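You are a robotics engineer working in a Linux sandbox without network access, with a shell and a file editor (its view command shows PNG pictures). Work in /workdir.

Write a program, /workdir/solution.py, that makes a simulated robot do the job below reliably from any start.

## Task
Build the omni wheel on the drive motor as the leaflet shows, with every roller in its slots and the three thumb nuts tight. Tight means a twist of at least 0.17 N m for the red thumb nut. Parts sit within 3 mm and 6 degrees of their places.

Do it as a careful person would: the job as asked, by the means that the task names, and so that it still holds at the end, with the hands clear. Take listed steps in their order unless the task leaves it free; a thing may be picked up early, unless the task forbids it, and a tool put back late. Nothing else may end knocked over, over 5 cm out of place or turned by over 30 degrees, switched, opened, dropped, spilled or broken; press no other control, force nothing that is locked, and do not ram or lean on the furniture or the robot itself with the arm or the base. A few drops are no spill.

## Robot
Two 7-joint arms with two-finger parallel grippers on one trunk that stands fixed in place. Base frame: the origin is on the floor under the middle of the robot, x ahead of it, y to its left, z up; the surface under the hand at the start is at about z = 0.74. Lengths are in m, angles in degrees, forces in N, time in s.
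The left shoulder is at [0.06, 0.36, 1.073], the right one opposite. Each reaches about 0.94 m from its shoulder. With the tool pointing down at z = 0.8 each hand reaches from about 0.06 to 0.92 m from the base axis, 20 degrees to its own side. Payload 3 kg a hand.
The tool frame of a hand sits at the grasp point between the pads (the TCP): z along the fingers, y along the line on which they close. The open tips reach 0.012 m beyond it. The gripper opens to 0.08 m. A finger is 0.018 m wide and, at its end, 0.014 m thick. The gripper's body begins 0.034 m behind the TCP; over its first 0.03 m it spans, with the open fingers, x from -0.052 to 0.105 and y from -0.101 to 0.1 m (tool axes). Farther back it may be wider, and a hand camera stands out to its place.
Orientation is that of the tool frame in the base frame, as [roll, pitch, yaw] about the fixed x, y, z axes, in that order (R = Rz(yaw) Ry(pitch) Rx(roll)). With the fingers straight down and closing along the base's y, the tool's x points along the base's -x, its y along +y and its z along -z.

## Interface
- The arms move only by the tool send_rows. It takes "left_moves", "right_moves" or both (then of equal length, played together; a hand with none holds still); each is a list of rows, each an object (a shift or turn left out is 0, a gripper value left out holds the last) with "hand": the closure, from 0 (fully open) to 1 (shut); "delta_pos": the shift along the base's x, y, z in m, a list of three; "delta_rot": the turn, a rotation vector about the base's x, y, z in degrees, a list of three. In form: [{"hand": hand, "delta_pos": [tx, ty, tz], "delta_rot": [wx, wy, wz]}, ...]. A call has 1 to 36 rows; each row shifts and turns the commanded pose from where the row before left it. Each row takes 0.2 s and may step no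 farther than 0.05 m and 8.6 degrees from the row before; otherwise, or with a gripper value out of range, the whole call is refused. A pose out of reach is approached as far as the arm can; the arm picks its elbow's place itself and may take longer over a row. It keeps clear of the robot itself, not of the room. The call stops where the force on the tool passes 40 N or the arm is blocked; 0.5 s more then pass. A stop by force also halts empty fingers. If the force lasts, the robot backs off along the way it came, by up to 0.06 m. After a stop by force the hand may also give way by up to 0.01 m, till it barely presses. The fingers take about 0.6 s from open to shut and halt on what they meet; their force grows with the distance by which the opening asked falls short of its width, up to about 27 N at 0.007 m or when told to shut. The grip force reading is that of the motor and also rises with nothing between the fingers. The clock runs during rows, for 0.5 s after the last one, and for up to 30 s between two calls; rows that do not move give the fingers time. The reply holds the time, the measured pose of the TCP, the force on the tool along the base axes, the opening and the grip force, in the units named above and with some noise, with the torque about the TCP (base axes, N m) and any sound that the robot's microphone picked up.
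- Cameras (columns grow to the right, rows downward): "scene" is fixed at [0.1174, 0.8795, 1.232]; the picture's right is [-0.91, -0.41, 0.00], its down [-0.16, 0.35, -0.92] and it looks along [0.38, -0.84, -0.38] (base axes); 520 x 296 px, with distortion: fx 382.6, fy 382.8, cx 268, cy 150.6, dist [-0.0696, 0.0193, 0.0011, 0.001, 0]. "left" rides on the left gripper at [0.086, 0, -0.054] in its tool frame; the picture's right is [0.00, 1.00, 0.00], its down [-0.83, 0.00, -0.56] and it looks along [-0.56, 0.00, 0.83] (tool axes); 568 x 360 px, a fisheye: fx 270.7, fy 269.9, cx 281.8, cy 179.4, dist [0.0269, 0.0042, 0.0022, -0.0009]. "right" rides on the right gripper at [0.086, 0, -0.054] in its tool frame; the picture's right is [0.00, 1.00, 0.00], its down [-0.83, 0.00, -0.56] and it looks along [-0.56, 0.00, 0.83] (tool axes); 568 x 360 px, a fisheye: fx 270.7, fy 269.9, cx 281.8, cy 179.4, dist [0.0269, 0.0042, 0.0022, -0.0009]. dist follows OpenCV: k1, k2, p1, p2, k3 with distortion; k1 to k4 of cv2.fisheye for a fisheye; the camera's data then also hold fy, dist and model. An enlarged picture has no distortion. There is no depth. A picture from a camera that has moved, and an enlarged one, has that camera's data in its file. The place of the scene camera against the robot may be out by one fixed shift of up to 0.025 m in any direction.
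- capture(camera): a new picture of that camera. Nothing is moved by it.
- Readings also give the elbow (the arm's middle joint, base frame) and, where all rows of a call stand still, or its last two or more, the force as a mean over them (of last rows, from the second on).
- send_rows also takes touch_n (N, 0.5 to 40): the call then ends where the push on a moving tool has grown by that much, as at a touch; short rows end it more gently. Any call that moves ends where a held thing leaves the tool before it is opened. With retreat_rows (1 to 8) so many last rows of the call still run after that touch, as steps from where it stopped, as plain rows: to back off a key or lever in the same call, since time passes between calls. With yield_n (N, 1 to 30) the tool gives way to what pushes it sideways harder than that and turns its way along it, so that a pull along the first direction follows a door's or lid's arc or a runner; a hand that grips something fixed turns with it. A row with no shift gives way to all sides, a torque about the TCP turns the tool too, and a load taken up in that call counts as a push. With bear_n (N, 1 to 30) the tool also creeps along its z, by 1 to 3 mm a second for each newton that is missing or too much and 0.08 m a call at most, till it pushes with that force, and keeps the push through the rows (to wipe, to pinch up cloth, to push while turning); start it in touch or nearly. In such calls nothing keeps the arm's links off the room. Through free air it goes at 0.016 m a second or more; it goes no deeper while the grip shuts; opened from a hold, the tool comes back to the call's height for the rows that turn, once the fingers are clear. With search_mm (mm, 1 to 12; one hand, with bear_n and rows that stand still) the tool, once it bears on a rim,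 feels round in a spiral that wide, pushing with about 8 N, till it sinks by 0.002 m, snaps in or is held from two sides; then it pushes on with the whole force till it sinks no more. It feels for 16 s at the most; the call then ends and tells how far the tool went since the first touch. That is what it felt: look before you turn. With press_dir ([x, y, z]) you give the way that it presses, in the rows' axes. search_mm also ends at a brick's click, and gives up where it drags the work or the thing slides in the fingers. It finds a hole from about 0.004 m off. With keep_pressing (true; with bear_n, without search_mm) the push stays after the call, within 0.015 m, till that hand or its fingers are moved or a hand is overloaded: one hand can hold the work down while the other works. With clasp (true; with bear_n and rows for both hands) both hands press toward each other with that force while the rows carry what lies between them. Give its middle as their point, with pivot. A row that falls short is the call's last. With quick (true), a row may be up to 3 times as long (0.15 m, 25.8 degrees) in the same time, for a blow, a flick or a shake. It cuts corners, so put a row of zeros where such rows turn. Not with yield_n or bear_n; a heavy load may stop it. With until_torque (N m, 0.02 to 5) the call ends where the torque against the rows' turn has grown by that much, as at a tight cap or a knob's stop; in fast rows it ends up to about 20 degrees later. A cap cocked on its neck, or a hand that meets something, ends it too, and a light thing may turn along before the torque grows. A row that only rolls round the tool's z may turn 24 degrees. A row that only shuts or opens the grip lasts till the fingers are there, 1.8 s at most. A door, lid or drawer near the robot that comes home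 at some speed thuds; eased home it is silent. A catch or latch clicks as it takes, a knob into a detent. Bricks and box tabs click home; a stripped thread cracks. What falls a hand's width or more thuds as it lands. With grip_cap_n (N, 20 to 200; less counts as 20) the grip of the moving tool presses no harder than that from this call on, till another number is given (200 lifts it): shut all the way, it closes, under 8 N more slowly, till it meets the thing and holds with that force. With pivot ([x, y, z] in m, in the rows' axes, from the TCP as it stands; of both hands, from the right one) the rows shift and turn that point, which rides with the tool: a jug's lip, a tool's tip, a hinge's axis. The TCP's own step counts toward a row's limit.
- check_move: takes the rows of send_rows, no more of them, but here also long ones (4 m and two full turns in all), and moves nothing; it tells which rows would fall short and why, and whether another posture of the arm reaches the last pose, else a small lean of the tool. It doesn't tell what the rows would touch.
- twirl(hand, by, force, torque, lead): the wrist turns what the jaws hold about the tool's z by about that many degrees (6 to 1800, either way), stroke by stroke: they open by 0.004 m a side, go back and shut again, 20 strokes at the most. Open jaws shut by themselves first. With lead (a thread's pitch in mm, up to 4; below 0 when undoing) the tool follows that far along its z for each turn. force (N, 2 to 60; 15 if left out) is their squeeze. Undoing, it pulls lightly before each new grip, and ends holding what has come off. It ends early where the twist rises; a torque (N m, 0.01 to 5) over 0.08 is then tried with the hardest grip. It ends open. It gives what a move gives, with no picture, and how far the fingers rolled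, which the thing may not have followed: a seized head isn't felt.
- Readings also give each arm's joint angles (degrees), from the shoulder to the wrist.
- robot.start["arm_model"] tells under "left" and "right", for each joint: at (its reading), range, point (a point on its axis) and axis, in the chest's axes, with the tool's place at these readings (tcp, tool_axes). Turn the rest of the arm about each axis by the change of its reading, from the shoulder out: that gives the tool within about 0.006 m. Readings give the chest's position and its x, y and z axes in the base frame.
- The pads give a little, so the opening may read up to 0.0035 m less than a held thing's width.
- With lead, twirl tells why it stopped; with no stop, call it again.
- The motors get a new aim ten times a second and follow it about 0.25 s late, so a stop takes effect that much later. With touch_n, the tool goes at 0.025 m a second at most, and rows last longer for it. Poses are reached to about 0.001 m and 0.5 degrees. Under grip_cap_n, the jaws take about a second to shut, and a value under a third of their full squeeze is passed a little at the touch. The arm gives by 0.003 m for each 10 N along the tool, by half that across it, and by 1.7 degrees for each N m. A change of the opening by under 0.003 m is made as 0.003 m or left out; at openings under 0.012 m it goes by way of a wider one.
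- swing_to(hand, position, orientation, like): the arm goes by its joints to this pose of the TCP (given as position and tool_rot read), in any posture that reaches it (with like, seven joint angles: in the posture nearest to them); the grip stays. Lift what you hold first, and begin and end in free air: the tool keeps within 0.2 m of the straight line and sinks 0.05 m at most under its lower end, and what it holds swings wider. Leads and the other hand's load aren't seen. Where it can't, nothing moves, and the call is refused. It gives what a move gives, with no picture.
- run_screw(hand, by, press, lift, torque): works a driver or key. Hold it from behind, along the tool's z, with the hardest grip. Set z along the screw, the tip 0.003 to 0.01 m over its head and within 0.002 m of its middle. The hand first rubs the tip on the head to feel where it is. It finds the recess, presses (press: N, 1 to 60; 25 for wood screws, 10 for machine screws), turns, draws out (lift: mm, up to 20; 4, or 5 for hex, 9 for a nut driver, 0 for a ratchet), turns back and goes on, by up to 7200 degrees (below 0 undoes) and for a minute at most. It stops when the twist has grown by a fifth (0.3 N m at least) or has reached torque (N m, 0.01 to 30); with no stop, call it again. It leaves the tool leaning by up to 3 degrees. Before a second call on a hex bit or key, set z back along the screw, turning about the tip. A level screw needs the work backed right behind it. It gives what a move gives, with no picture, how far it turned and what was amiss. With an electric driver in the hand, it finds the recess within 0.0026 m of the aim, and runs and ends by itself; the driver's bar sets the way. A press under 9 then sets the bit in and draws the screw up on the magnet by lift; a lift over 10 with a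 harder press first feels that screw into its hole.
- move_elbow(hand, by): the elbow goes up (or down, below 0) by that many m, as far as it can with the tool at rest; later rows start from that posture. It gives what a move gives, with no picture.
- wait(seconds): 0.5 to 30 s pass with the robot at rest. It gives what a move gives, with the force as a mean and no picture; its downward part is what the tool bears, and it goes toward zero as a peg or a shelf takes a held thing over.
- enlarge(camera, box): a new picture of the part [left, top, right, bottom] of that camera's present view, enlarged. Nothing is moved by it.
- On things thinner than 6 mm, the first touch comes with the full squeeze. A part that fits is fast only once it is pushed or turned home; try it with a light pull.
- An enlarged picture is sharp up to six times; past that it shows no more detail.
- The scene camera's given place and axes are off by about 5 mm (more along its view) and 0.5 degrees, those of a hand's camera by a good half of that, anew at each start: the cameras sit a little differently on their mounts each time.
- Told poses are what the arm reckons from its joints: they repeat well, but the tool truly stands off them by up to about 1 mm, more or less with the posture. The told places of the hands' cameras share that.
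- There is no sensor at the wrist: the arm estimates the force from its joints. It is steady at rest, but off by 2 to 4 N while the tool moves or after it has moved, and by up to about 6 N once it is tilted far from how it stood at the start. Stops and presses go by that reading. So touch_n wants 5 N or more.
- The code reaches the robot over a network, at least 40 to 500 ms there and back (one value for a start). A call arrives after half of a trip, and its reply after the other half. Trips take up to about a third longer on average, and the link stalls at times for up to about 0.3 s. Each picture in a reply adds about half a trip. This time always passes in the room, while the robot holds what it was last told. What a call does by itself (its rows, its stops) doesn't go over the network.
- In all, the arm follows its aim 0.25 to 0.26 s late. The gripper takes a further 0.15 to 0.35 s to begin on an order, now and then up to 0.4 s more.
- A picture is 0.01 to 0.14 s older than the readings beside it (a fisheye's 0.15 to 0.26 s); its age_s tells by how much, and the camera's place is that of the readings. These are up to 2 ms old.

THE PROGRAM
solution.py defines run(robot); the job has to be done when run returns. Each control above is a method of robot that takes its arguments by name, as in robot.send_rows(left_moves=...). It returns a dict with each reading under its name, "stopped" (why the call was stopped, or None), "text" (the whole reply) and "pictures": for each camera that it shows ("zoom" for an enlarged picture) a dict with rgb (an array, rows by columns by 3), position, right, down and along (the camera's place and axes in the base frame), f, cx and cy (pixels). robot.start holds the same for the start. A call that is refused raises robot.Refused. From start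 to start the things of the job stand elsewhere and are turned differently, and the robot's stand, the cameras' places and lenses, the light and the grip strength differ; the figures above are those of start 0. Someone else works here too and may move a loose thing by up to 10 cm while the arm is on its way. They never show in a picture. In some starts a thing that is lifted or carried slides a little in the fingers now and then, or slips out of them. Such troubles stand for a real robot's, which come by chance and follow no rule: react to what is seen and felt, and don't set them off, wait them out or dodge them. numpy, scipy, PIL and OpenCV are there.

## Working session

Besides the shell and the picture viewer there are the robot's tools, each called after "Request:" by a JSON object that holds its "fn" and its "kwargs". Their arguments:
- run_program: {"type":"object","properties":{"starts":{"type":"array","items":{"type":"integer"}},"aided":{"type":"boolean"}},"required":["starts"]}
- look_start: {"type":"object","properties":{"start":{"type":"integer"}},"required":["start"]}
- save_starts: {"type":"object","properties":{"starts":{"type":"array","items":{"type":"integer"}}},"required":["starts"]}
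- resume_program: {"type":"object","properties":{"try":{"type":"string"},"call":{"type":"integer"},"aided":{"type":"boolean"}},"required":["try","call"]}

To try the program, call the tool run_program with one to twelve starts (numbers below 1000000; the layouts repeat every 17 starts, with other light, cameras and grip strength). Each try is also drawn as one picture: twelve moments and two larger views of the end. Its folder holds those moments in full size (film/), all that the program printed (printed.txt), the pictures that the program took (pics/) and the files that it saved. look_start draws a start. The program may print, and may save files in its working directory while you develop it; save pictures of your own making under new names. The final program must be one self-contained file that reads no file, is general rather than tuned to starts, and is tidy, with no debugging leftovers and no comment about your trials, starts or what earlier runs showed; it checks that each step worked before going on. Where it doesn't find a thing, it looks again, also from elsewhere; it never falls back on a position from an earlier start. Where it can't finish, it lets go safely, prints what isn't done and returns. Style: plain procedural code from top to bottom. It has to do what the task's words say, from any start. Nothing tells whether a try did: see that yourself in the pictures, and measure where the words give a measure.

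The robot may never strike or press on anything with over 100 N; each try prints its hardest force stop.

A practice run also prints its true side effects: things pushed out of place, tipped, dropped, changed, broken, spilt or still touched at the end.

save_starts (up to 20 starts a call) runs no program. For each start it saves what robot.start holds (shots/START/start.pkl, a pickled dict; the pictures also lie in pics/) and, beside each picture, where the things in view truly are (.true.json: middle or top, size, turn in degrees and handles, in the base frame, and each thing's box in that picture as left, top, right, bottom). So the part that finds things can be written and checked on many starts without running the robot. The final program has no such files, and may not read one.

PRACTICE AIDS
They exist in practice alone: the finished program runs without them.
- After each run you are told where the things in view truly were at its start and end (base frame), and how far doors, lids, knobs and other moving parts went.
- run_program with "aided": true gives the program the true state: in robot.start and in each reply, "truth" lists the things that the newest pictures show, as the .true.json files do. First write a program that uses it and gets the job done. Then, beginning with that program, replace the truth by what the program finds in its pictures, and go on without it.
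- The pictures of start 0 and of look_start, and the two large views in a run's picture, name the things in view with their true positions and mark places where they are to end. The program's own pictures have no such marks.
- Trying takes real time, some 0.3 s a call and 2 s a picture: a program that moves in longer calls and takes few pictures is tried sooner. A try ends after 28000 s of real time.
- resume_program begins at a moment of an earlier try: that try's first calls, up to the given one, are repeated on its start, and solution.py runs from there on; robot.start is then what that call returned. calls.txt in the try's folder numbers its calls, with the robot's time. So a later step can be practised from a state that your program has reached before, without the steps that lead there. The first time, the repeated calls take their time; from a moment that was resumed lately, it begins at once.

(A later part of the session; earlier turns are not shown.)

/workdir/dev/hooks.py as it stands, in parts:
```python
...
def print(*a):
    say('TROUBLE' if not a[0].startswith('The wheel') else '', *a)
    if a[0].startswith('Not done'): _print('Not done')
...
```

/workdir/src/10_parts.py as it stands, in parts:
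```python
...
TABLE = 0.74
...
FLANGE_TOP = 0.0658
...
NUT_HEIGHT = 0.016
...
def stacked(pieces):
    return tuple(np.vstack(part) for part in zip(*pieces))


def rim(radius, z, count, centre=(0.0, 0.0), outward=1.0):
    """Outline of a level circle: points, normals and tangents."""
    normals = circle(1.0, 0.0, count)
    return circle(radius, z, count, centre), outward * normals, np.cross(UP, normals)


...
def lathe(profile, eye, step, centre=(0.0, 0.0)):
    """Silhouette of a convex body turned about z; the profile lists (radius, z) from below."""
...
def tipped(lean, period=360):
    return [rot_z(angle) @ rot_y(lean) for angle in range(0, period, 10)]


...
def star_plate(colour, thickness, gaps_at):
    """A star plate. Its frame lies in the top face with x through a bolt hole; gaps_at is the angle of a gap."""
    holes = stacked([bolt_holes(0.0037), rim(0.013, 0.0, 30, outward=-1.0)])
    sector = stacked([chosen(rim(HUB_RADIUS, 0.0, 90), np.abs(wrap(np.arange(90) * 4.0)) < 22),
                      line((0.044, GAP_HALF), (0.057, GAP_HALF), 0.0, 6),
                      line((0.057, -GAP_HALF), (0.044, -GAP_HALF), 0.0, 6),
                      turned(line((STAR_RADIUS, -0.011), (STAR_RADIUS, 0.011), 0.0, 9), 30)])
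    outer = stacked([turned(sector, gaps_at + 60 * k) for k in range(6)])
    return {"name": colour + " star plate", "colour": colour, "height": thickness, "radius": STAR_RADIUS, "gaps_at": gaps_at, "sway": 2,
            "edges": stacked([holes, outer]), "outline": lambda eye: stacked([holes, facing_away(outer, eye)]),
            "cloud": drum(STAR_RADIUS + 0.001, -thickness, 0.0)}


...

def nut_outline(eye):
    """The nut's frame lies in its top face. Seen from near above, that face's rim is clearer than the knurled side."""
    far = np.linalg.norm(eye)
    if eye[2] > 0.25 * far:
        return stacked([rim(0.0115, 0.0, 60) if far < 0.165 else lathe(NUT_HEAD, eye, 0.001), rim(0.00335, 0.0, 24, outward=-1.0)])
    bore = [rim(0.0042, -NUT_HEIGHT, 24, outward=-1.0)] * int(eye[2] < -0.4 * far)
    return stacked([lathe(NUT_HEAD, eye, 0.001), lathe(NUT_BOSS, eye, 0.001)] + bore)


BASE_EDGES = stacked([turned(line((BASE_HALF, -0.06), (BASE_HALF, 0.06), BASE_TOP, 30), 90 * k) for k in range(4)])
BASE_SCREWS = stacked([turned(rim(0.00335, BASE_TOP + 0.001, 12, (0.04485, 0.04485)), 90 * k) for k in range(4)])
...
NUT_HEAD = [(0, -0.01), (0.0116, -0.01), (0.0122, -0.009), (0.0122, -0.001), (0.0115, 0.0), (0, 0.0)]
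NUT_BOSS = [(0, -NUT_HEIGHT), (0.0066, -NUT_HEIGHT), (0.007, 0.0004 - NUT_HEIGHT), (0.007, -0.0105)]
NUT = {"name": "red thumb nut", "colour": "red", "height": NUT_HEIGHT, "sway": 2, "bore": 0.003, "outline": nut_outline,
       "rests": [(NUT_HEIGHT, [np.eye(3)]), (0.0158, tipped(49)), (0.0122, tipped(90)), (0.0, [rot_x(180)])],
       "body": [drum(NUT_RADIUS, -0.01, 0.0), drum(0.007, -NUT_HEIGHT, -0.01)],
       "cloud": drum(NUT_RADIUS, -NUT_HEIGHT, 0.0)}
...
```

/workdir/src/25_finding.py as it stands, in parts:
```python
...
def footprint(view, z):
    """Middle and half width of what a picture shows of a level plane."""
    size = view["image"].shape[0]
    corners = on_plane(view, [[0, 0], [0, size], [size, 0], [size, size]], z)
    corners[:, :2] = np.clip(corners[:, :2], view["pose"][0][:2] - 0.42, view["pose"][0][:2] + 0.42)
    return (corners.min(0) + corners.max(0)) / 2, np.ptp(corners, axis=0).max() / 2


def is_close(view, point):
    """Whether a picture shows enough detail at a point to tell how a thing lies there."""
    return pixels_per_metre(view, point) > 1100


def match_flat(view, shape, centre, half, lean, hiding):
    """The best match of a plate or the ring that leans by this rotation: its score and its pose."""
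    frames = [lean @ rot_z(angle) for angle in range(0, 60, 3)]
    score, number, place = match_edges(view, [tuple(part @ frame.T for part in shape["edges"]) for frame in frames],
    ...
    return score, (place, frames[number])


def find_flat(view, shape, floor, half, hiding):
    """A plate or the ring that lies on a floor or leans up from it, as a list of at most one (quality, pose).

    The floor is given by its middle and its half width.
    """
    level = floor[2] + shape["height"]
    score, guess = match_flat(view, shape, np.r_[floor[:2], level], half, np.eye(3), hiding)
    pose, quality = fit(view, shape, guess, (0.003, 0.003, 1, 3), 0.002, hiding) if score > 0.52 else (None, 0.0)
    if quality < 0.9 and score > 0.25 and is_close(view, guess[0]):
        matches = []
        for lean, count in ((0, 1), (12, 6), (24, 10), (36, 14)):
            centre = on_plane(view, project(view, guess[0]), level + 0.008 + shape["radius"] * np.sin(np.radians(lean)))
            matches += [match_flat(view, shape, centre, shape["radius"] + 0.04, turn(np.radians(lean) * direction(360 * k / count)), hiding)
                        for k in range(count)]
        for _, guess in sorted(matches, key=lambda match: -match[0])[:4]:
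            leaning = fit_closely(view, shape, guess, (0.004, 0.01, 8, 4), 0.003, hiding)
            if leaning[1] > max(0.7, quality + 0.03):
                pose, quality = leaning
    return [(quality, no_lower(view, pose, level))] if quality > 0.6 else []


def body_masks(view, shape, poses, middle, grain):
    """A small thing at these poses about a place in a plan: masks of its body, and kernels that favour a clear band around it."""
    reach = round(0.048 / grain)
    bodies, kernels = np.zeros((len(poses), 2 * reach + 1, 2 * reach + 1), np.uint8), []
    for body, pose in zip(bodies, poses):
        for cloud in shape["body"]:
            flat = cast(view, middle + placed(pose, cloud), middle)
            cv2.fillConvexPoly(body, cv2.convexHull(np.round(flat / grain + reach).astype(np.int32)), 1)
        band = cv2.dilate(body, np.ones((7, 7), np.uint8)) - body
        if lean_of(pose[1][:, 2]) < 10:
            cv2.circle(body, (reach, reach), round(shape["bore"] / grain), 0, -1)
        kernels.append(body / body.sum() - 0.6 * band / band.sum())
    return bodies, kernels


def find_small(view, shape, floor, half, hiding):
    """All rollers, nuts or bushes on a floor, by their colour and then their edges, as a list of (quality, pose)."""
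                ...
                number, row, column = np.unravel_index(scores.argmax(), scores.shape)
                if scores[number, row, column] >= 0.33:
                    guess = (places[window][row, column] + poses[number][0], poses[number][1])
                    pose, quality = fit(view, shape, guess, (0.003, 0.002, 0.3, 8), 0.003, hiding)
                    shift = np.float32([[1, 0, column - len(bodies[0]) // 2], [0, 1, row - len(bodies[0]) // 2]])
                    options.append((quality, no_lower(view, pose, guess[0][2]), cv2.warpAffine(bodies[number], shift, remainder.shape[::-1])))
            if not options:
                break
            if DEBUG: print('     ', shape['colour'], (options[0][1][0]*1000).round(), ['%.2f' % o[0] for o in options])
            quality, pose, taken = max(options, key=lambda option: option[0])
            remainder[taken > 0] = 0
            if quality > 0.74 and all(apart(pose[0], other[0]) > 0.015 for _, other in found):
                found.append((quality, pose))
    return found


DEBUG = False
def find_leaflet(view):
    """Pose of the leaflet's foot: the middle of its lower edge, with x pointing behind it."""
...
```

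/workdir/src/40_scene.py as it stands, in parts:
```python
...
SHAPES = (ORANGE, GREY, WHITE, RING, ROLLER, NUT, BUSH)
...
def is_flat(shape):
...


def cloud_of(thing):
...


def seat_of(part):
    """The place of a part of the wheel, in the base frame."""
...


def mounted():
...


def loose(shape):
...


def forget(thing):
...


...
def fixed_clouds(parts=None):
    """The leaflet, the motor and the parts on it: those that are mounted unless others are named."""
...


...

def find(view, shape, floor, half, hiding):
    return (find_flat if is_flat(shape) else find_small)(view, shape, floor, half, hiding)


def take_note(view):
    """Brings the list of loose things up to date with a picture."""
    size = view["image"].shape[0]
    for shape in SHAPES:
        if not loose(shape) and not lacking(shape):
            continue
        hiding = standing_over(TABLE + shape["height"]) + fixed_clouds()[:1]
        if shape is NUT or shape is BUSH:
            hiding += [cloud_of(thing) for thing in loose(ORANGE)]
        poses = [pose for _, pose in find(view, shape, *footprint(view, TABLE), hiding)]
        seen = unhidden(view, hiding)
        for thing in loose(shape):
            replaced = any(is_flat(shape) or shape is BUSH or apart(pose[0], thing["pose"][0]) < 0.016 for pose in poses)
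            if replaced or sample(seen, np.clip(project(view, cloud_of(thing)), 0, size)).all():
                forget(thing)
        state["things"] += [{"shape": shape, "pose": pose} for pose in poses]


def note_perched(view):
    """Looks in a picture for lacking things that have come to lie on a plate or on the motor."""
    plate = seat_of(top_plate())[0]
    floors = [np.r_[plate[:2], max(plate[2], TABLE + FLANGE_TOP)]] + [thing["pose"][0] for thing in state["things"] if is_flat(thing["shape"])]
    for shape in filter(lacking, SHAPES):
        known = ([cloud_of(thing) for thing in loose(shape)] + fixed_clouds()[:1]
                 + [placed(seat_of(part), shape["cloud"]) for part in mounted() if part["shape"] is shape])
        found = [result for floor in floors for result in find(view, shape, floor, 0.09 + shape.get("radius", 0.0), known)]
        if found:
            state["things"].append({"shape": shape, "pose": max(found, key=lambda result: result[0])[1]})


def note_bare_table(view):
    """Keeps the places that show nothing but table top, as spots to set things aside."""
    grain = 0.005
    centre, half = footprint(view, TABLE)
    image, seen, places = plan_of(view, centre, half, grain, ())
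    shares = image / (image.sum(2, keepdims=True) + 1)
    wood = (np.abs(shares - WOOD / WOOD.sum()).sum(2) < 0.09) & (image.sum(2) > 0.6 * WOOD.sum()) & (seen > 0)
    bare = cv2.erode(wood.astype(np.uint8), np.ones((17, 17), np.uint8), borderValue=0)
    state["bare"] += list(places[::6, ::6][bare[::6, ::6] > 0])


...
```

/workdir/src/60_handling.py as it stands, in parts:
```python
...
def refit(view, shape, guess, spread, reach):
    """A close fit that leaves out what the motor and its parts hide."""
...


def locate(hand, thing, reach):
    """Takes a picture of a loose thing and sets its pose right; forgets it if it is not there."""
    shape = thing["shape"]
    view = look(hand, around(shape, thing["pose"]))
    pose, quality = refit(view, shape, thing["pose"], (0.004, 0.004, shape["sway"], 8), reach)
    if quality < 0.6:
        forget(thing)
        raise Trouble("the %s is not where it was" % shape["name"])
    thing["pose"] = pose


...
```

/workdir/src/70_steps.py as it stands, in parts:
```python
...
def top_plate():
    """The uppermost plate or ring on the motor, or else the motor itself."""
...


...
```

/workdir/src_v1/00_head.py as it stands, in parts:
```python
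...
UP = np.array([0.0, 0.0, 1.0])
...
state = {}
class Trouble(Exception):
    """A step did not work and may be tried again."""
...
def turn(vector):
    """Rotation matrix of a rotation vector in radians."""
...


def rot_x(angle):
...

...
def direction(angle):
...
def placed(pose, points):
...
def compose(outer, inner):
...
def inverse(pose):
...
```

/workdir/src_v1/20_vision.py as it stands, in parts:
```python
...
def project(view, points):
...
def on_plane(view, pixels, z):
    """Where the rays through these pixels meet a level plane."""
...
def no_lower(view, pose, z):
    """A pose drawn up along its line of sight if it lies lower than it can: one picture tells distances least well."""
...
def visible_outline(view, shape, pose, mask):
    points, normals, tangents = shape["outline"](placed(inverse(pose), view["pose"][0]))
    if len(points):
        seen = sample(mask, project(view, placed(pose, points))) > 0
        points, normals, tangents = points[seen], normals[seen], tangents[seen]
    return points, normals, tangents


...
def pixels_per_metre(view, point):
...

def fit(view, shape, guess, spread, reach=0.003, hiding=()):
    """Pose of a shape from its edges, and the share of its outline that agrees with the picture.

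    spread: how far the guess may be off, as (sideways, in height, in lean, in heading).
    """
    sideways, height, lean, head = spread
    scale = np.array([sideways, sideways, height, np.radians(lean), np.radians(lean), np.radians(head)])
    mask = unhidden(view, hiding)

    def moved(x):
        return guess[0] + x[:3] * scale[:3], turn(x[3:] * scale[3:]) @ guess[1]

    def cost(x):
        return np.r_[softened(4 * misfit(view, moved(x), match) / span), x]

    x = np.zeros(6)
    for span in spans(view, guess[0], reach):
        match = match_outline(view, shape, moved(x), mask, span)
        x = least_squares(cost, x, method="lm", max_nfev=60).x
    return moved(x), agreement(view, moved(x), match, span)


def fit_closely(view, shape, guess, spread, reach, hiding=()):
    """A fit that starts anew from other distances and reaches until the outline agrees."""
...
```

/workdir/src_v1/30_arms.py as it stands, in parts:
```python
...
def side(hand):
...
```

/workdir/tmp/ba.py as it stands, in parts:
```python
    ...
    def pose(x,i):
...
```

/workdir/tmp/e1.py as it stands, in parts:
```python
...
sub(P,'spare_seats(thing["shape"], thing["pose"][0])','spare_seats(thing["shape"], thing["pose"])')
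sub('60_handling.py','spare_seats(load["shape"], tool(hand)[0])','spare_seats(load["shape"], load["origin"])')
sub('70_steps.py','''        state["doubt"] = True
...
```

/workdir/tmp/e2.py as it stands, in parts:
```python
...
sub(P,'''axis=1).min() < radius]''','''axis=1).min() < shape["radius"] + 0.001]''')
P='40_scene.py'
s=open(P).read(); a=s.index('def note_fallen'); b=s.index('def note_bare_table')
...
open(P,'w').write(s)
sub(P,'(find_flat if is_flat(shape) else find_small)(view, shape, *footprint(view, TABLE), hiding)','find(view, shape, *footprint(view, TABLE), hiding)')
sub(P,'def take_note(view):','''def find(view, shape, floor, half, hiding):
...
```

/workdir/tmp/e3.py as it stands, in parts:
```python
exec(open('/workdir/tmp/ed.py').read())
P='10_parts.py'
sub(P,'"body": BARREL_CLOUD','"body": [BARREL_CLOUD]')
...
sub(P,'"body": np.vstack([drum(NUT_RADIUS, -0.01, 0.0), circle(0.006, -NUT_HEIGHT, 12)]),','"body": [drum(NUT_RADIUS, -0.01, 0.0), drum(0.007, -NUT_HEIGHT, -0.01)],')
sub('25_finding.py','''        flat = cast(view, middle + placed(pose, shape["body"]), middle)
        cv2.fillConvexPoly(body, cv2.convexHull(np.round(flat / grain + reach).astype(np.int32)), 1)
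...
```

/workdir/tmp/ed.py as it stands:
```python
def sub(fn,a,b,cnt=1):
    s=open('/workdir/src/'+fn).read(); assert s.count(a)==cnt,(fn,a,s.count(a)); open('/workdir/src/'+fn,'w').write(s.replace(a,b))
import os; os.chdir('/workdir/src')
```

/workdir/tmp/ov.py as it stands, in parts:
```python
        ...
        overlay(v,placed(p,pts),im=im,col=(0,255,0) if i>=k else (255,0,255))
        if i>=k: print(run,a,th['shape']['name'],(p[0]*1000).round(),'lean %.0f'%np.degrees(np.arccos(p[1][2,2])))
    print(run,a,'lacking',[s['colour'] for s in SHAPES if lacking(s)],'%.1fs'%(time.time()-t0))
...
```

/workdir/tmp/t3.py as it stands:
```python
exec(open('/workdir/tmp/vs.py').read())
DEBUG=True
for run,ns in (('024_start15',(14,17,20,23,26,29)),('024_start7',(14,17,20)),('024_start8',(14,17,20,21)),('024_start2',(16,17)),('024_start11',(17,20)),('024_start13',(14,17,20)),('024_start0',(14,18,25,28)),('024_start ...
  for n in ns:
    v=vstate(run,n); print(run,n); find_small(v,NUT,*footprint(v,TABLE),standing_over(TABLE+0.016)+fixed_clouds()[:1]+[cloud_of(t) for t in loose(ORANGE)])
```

```bash
cd /workdir && cat > tmp/e4.py <<'EOF'
exec(open('/workdir/tmp/ed.py').read())
P='10_parts.py'
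s=open(P).read(); a=s.index('def nut_outline'); b=s.index('BASE_EDGES = stacked(')
s=s[:a]+'''def nut_outline(eye, sharp=False):
    """The nut's frame lies in its top face. In a sharp picture that face's rim is clearer than the knurled side."""
    head, above = lathe(NUT_HEAD, eye, 0.001), eye[2] / np.linalg.norm(eye)
    if above > 0.25:
        return stacked([rim(0.0115, 0.0, 60) if sharp else head, rim(0.00335, 0.0, 24, outward=-1.0)])
    if above > -0.5:
        return stacked([head, lathe(NUT_BOSS, eye, 0.001)])
    return stacked([head, rim(0.0068, -NUT_HEIGHT, 44), rim(0.0042, -NUT_HEIGHT, 28, outward=-1.0)])


'''+s[b:]
open(P,'w').write(s)
sub(P,'''"bore": 0.003, "outline": nut_outline,
''','''"bore": 0.003,
       "outline": nut_outline, "sharp outline": lambda eye: nut_outline(eye, True),
''')
P='20_vision.py'
sub(P,'''    points, normals, tangents = shape["outline"](placed(inverse(pose), view["pose"][0]))
    if len(points):''','''    outline = (pixels_per_metre(view, pose[0]) > 5000 and shape.get("sharp outline")) or shape["outline"]
    points, normals, tangents = outline(placed(inverse(pose), view["pose"][0]))
    if len(points):''')
sub(P,'''def fit(view, shape''','''def evidence(view, shape, pose, quality):
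    """Outline points that speak for a pose less those that speak against it: a measure for rival ways to lie."""
    return (2 * quality - 1) * len(shape["outline"](placed(inverse(pose), view["pose"][0]))[0])


def fit(view, shape''')
P='25_finding.py'
sub(P,'max(options, key=lambda option: option[0])','max(options, key=lambda option: evidence(view, shape, option[1], option[0]))')
sub(P,"['%.2f' % o[0] for o in options]","['%.2f:%.0f' % (o[0], evidence(view, shape, o[1], o[0])) for o in options]")
EOF
python3 tmp/e4.py; python3 tmp/t3.py | tr -d "',[]" | paste -sd' ' | sed 's/024_/\n/g; s/  */ /g; s/red/|/g; s/ 7[0-9][0-9]\. / /g; s/0\.\([0-9]\)/\1/g'
```

```text
start15 14 | 375. -78. 96:107 57:16 58:21 60:35 | 303. 88. 93:101 79:68 66:40 1.00:165 
start15 17 | 320. -175. 82:75 74:55 61:27 95:149 | 376. -80. 86:85 61:25 50:1 55:17 
start15 20 | 320. -173. 84:79 62:27 66:37 93:143 | 355. -77. 85:81 81:73 69:48 90:133 | 303. 86. 85:81 61:27 68:46 79:95 
start15 23 | 302. 91. 82:75 65:36 54:11 93:141 
start15 26 | 354. -75. 84:79 67:39 66:37 98:157 | 303. 88. 91:95 68:43 66:40 96:153 
start15 29 | 354. -76. 84:79 60:24 63:33 86:119 | 304. 87. 86:85 63:30 53:6 96:153 
start7 14 | 403. -386. 91:95 59:22 69:48 66:53 | 419. -194. 99:115 56:14 58:19 61:37 
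start7 17 | 362. -171. 77:63 69:46 60:25 88:127 | 625. -115. 97:113 55:11 59:21 69:63 
start7 20 | 366. -170. 76:61 74:62 57:15 93:143 | 628. -108. 1.00:117 63:31 60:25 67:55 
start8 14 | 264. 150. 79:59 82:76 52:5 96:137 
start8 17 | 226. -196. 99:115 52:5 42:-19 62:41 | 314. -132. 92:85 65:35 52:5 56:17 
start8 20 | 314. -132. 76:61 54:10 53:8 52:5 | 276. -113. 89:91 64:32 49:-2 58:25 | 264. 146. 70:46 83:78 55:17 60:34 
start8 21 | 313. -131. 1.00:117 42:-20 42:-18 61:35 | 275. -113. 97:109 58:20 55:13 60:33 
start2 16 | 417. -98. 91:97 82:76 94:111 62:41 | 417. -98. 92:99 82:76 62:31 62:41 
start2 17 | 417. -99. 95:105 58:18 61:28 73:77 | 440. -87. 62:27 56:15 85:85 56:21 
start11 17 | 401. -212. 78:57 59:21 58:21 56:19 | 405. -153. 1.00:117 66:37 54:11 62:39 
start11 20 | 401. -212. 72:51 48:-5 57:17 59:31 | 410. -151. 1.00:117 68:42 64:35 63:43 
start13 14 | 553. -239. 1.00:121 56:15 50:-1 68:60 | 323. -197. 98:113 63:32 50:-1 64:47 | 295. -54. 99:115 51:3 60:32 62:39 
start13 17 | 325. -196. 97:109 86:84 56:14 74:80 | 543. -161. 98:113 64:33 56:15 53:11 | 298. -53. 98:113 71:50 55:16 60:32 
start13 20 | 322. -195. 1.00:117 53:7 51:3 59:29 | 297. -55. 77:63 93:102 59:23 64:45 
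start0 14 | 675. -124. 80:71 53:8 50:-1 79:95 | 523. -25. 99:115 56:13 62:31 65:49 
start0 18 | 675. -121. 76:62 56:14 48:-4 86:122 | 499. 9. 48:-5 45:-11 93:107 59:29 
start0 25 | 501. 7. 74:55 56:13 52:6 63:43 
start0 28 | 282. -125. 96:107 63:30 47:-7 63:43 | 498. 5. 73:53 63:33 50:1 52:6 
start4 14 | 359. -374. 86:85 65:36 66:39 98:157 | 475. -346. 92:99 63:31 60:24 56:21 
start4 17 | 360. -372. 86:85 70:47 44:-13 96:153 | 475. -372. 91:95 74:56 70:49 99:163
```

```bash
cd /workdir && cat > tmp/e5.py <<'EOF'
exec(open('/workdir/tmp/ed.py').read())
sub('10_parts.py','''       "rests": [(NUT_HEIGHT, [np.eye(3)]), (0.0158, tipped(49)), (0.0122, tipped(90)), (0.0, [rot_x(180)])],
''','''       "rests": [(NUT_HEIGHT, [np.eye(3)]), (0.0, [rot_x(180)])]
       + [(z, tipped(lean)[k:k + 12]) for z, lean in ((0.0158, 49), (0.0122, 90)) for k in (0, 12, 24)],
''')
sub('60_handling.py','''    if quality < 0.6:
        forget(thing)
''','''    if shape is NUT and quality < 0.9:
        rival = refit(view, shape, compose(thing["pose"], (-NUT_HEIGHT * UP, rot_x(180))), (0.004, 0.004, 2, 8), 0.006)
        if rival[1] > max(0.6, quality):
            thing["pose"] = rival[0]
            raise Trouble("the nut lies the other way up")
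    if quality < 0.6:
        forget(thing)
''')
EOF
python3 tmp/e5.py; python3 tmp/ov.py 024_start0 28 31 34 35 024_start13 25 28 29 024_start15 29 024_start4 28 29 024_start7 29 32 | grep -v "lacking \[\]"
```

```text
024_start0 28 lacking ['red'] 14.5s
024_start0 34 lacking ['grey'] 21.3s
024_start0 35 lacking ['grey'] 4.8s
024_start13 25 lacking ['blue'] 13.1s
024_start13 28 lacking ['blue'] 9.5s
024_start13 29 lacking ['blue'] 15.1s
024_start4 28 lacking ['blue', 'red'] 25.8s
024_start4 29 lacking ['blue', 'red'] 25.5s
024_start7 29 lacking ['blue'] 15.1s
024_start7 32 lacking ['blue'] 12.5s
```

View /workdir/tmp/m1.png

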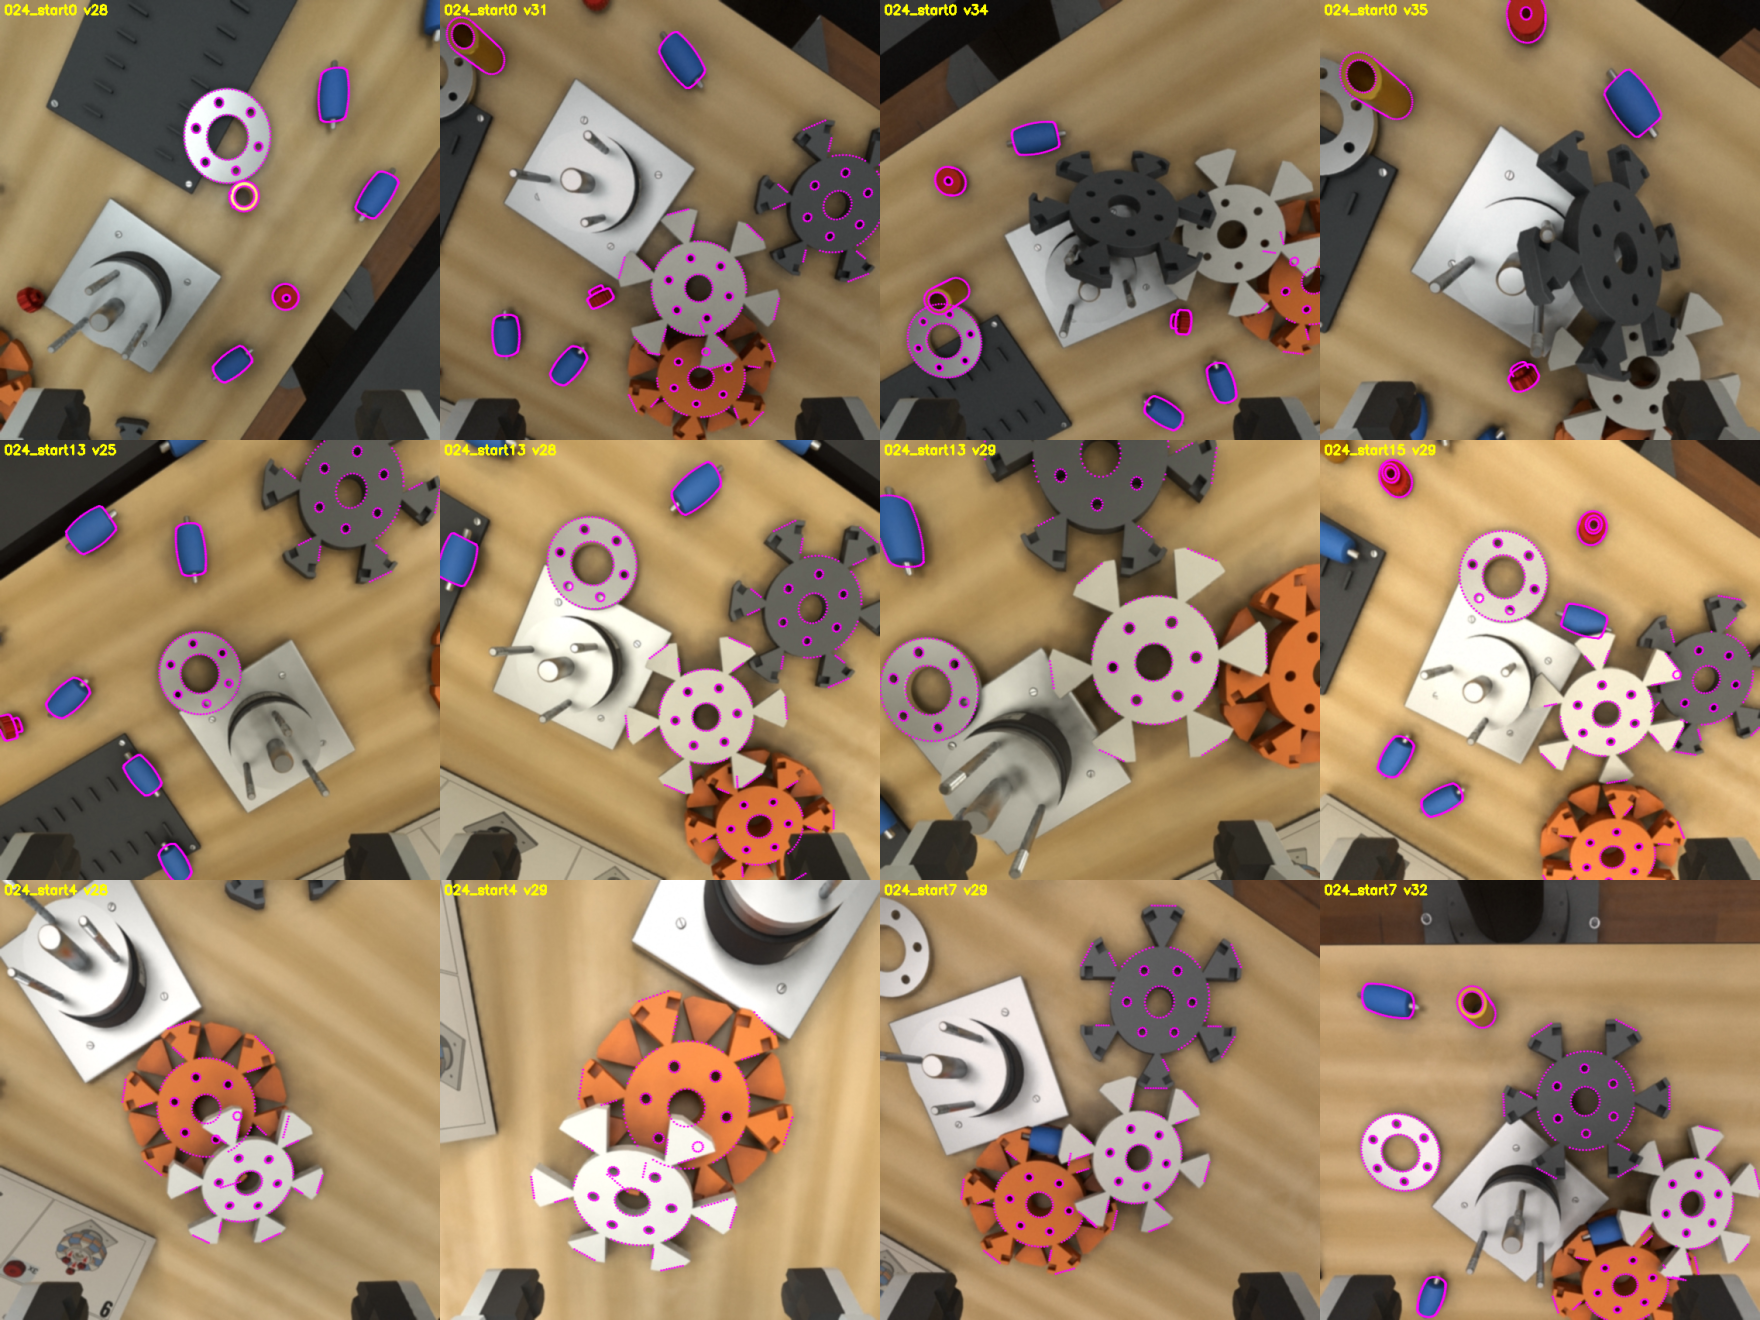

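```bash
cd /workdir && cat > tmp/e6.py <<'EOF'
exec(open('/workdir/tmp/ed.py').read())
P='25_finding.py'
s=open(P).read(); a=s.index('def find_flat'); b=s.index('def body_masks')
s=s[:a]+'''def find_flat(view, shape, floor, half, hiding):
    """A plate or the ring on a floor of this middle and half width, as a list of at most one (quality, pose)."""
    centre = floor + shape["height"] * UP
    score, guess = match_flat(view, shape, centre, half, np.eye(3), hiding)
    if score < 0.52:
        return []
    pose, quality = fit(view, shape, guess, (0.003, 0.003, 1, 3), 0.002, hiding)
    if quality < 0.9 and is_close(view, pose[0]):
        pose, quality = fit_closely(view, shape, pose, (0.004, 0.01, 8, 4), 0.003, hiding)
    return [(quality, no_lower(view, pose, centre[2]))] if quality > 0.6 else []


def find_leaning(view, shape, floor, half, hiding):
    """Like find_flat, for a plate or the ring that leans up from the floor."""
    level = floor[2] + shape["height"]
    score, rough = match_flat(view, shape, np.r_[floor[:2], level + 0.01], half, np.eye(3), hiding)
    if score < 0.2:
        return []
    matches = []
    for lean, count in ((0, 1), (12, 6), (24, 10), (36, 14), (48, 18)):
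        centre = on_plane(view, project(view, rough[0]), level + 0.008 + shape["radius"] * np.sin(np.radians(lean)))
        matches += [match_flat(view, shape, centre, shape["radius"] + 0.04, turn(np.radians(lean) * direction(360 * k / count)), hiding)
                    for k in range(count)]
    fits = [fit_closely(view, shape, guess, (0.004, 0.01, 8, 4), 0.003, hiding)
            for _, guess in sorted(matches, key=lambda match: -match[0])[:4]]
    return [(quality, no_lower(view, pose, level)) for pose, quality in fits if quality > 0.72]


'''+s[b:]
open(P,'w').write(s)
sub(P,'''            if DEBUG: print('     ', shape['colour'], (options[0][1][0]*1000).round(), ['%.2f:%.0f' % (o[0], evidence(view, shape, o[1], o[0])) for o in options])
''','')
sub(P,'''DEBUG = False
''','')
P='40_scene.py'
s=open(P).read(); a=s.index('def note_perched'); b=s.index('def note_bare_table')
s=s[:a]+'''def note_perched(view):
    """Looks in a picture for lacking things that lie on a plate or on the motor, or lean on something."""
    top = seat_of(top_plate())[0]
    wheel = np.r_[top[:2], max(top[2], TABLE + FLANGE_TOP)]
    plates = [thing["pose"][0] for thing in state["things"] if is_flat(thing["shape"])]
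    for shape in filter(lacking, SHAPES):
        known = ([cloud_of(thing) for thing in loose(shape)] + fixed_clouds()[:1]
                 + [placed(seat_of(part), shape["cloud"]) for part in mounted() if part["shape"] is shape])
        if is_flat(shape):
            found = find_leaning(view, shape, *footprint(view, TABLE), known) or find_leaning(view, shape, wheel, 0.17, known)
        else:
            found = [result for floor in plates + [wheel] for result in find_small(view, shape, floor, 0.09, known)]
        if found:
            state["things"].append({"shape": shape, "pose": max(found, key=lambda result: result[0])[1]})


'''+s[b:]
open(P,'w').write(s)
sub(P,'''def find(view, shape, floor, half, hiding):
    return (find_flat if is_flat(shape) else find_small)(view, shape, floor, half, hiding)


''','')
sub(P,'find(view, shape, *footprint(view, TABLE), hiding)','(find_flat if is_flat(shape) else find_small)(view, shape, *footprint(view, TABLE), hiding)')
EOF
python3 tmp/e6.py; sed -i 's/if i>=k: print/if i>=k or (is_flat(th["shape"]) and lean_of(p[1][:,2])>3): print/' tmp/ov.py; python3 tmp/ov.py 024_start0 28 31 34 35 024_start13 25 28 29 024_start15 29 024_start4 28 29 024_start7 29 32 023_start34 101 105 106 108 | sed 's/ star plate//; s/02._start//' | paste -sd'|' | sed 's/  */ /g'
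```

```text
0 28 clamp ring [ 406. -222. 752.] lean 5|0 28 lacking ['red'] 4.9s|0 31 white [449. 73. 770.] lean 17|0 31 lacking [] 10.2s|0 34 clamp ring [ 408. -224. 751.] lean 8|0 34 lacking ['grey'] 3.9s|0 35 lacking ['grey'] 12.0s|13 25 lacking ['blue'] 2.9s|13 28 clamp ring [349. 133. 752.] lean 9|13 28 white [414. 289. 768.] lean 9|13 28 lacking ['blue'] 8.6s|13 29 clamp ring [348. 133. 753.] lean 10|13 29 white [413. 289. 768.] lean 9|13 29 lacking ['blue'] 7.9s|15 29 white [435. 184. 760.] lean 8|15 29 clamp ring [376. 40. 754.] lean 10|15 29 lacking [] 3.8s|4 28 white [673. 283. 774.] lean 20|4 28 lacking ['blue', 'red'] 9.7s|4 29 white [673. 283. 774.] lean 20|4 29 lacking ['blue', 'red'] 8.7s|7 29 white [515. 225. 766.] lean 15|7 29 lacking ['blue'] 3.1s|7 32 grey [417. 119. 766.] lean 9|7 32 lacking ['blue'] 2.2s|34 101 clamp ring [390. -99. 862.] lean 0|34 101 lacking [] 11.7s|34 105 clamp ring [390. -99. 862.] lean 1|34 105 lacking [] 11.5s|34 106 lacking ['metal'] 7.8s|34 108 clamp ring [390. -99. 861.] lean 1|34 108 lacking [] 13.2s
```

```bash
cd /workdir && ls && wc -l src/*.py dev/*.py && cat mk.sh && ls runs | tail -15
```

```text
blob.py
dev
mk.sh
pics
runs
shots
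solution.py
src
src_v1
start0
tmp
    93 src/00_head.py
   182 src/10_parts.py
   149 src/20_vision.py
   212 src/25_finding.py
   245 src/30_arms.py
    80 src/35_cameras.py
   183 src/40_scene.py
   194 src/50_planning.py
   115 src/60_handling.py
   330 src/70_steps.py
    62 dev/base.py
     2 dev/blob.py
    26 dev/c1.py
    20 dev/drop.py
    65 dev/drop2.py
   111 dev/hooks.py
    34 dev/kin.py
    17 dev/p1.py
    28 dev/p2.py
    55 dev/p3.py
    27 dev/p4.py
     5 dev/stop.py
    18 dev/t1.py
    37 dev/t2.py
    29 dev/t3.py
  2319 total
#!/bin/sh
cd /workdir; cat src/*.py "$@" > solution.py; python3 -m py_compile solution.py && rm -rf __pycache__ && wc -l solution.py
023_start42
023_start43
023_start46
023_start47
023_start48
023_start50
023_start58
024_start0
024_start11
024_start13
024_start15
024_start2
024_start4
024_start7
024_start8
```

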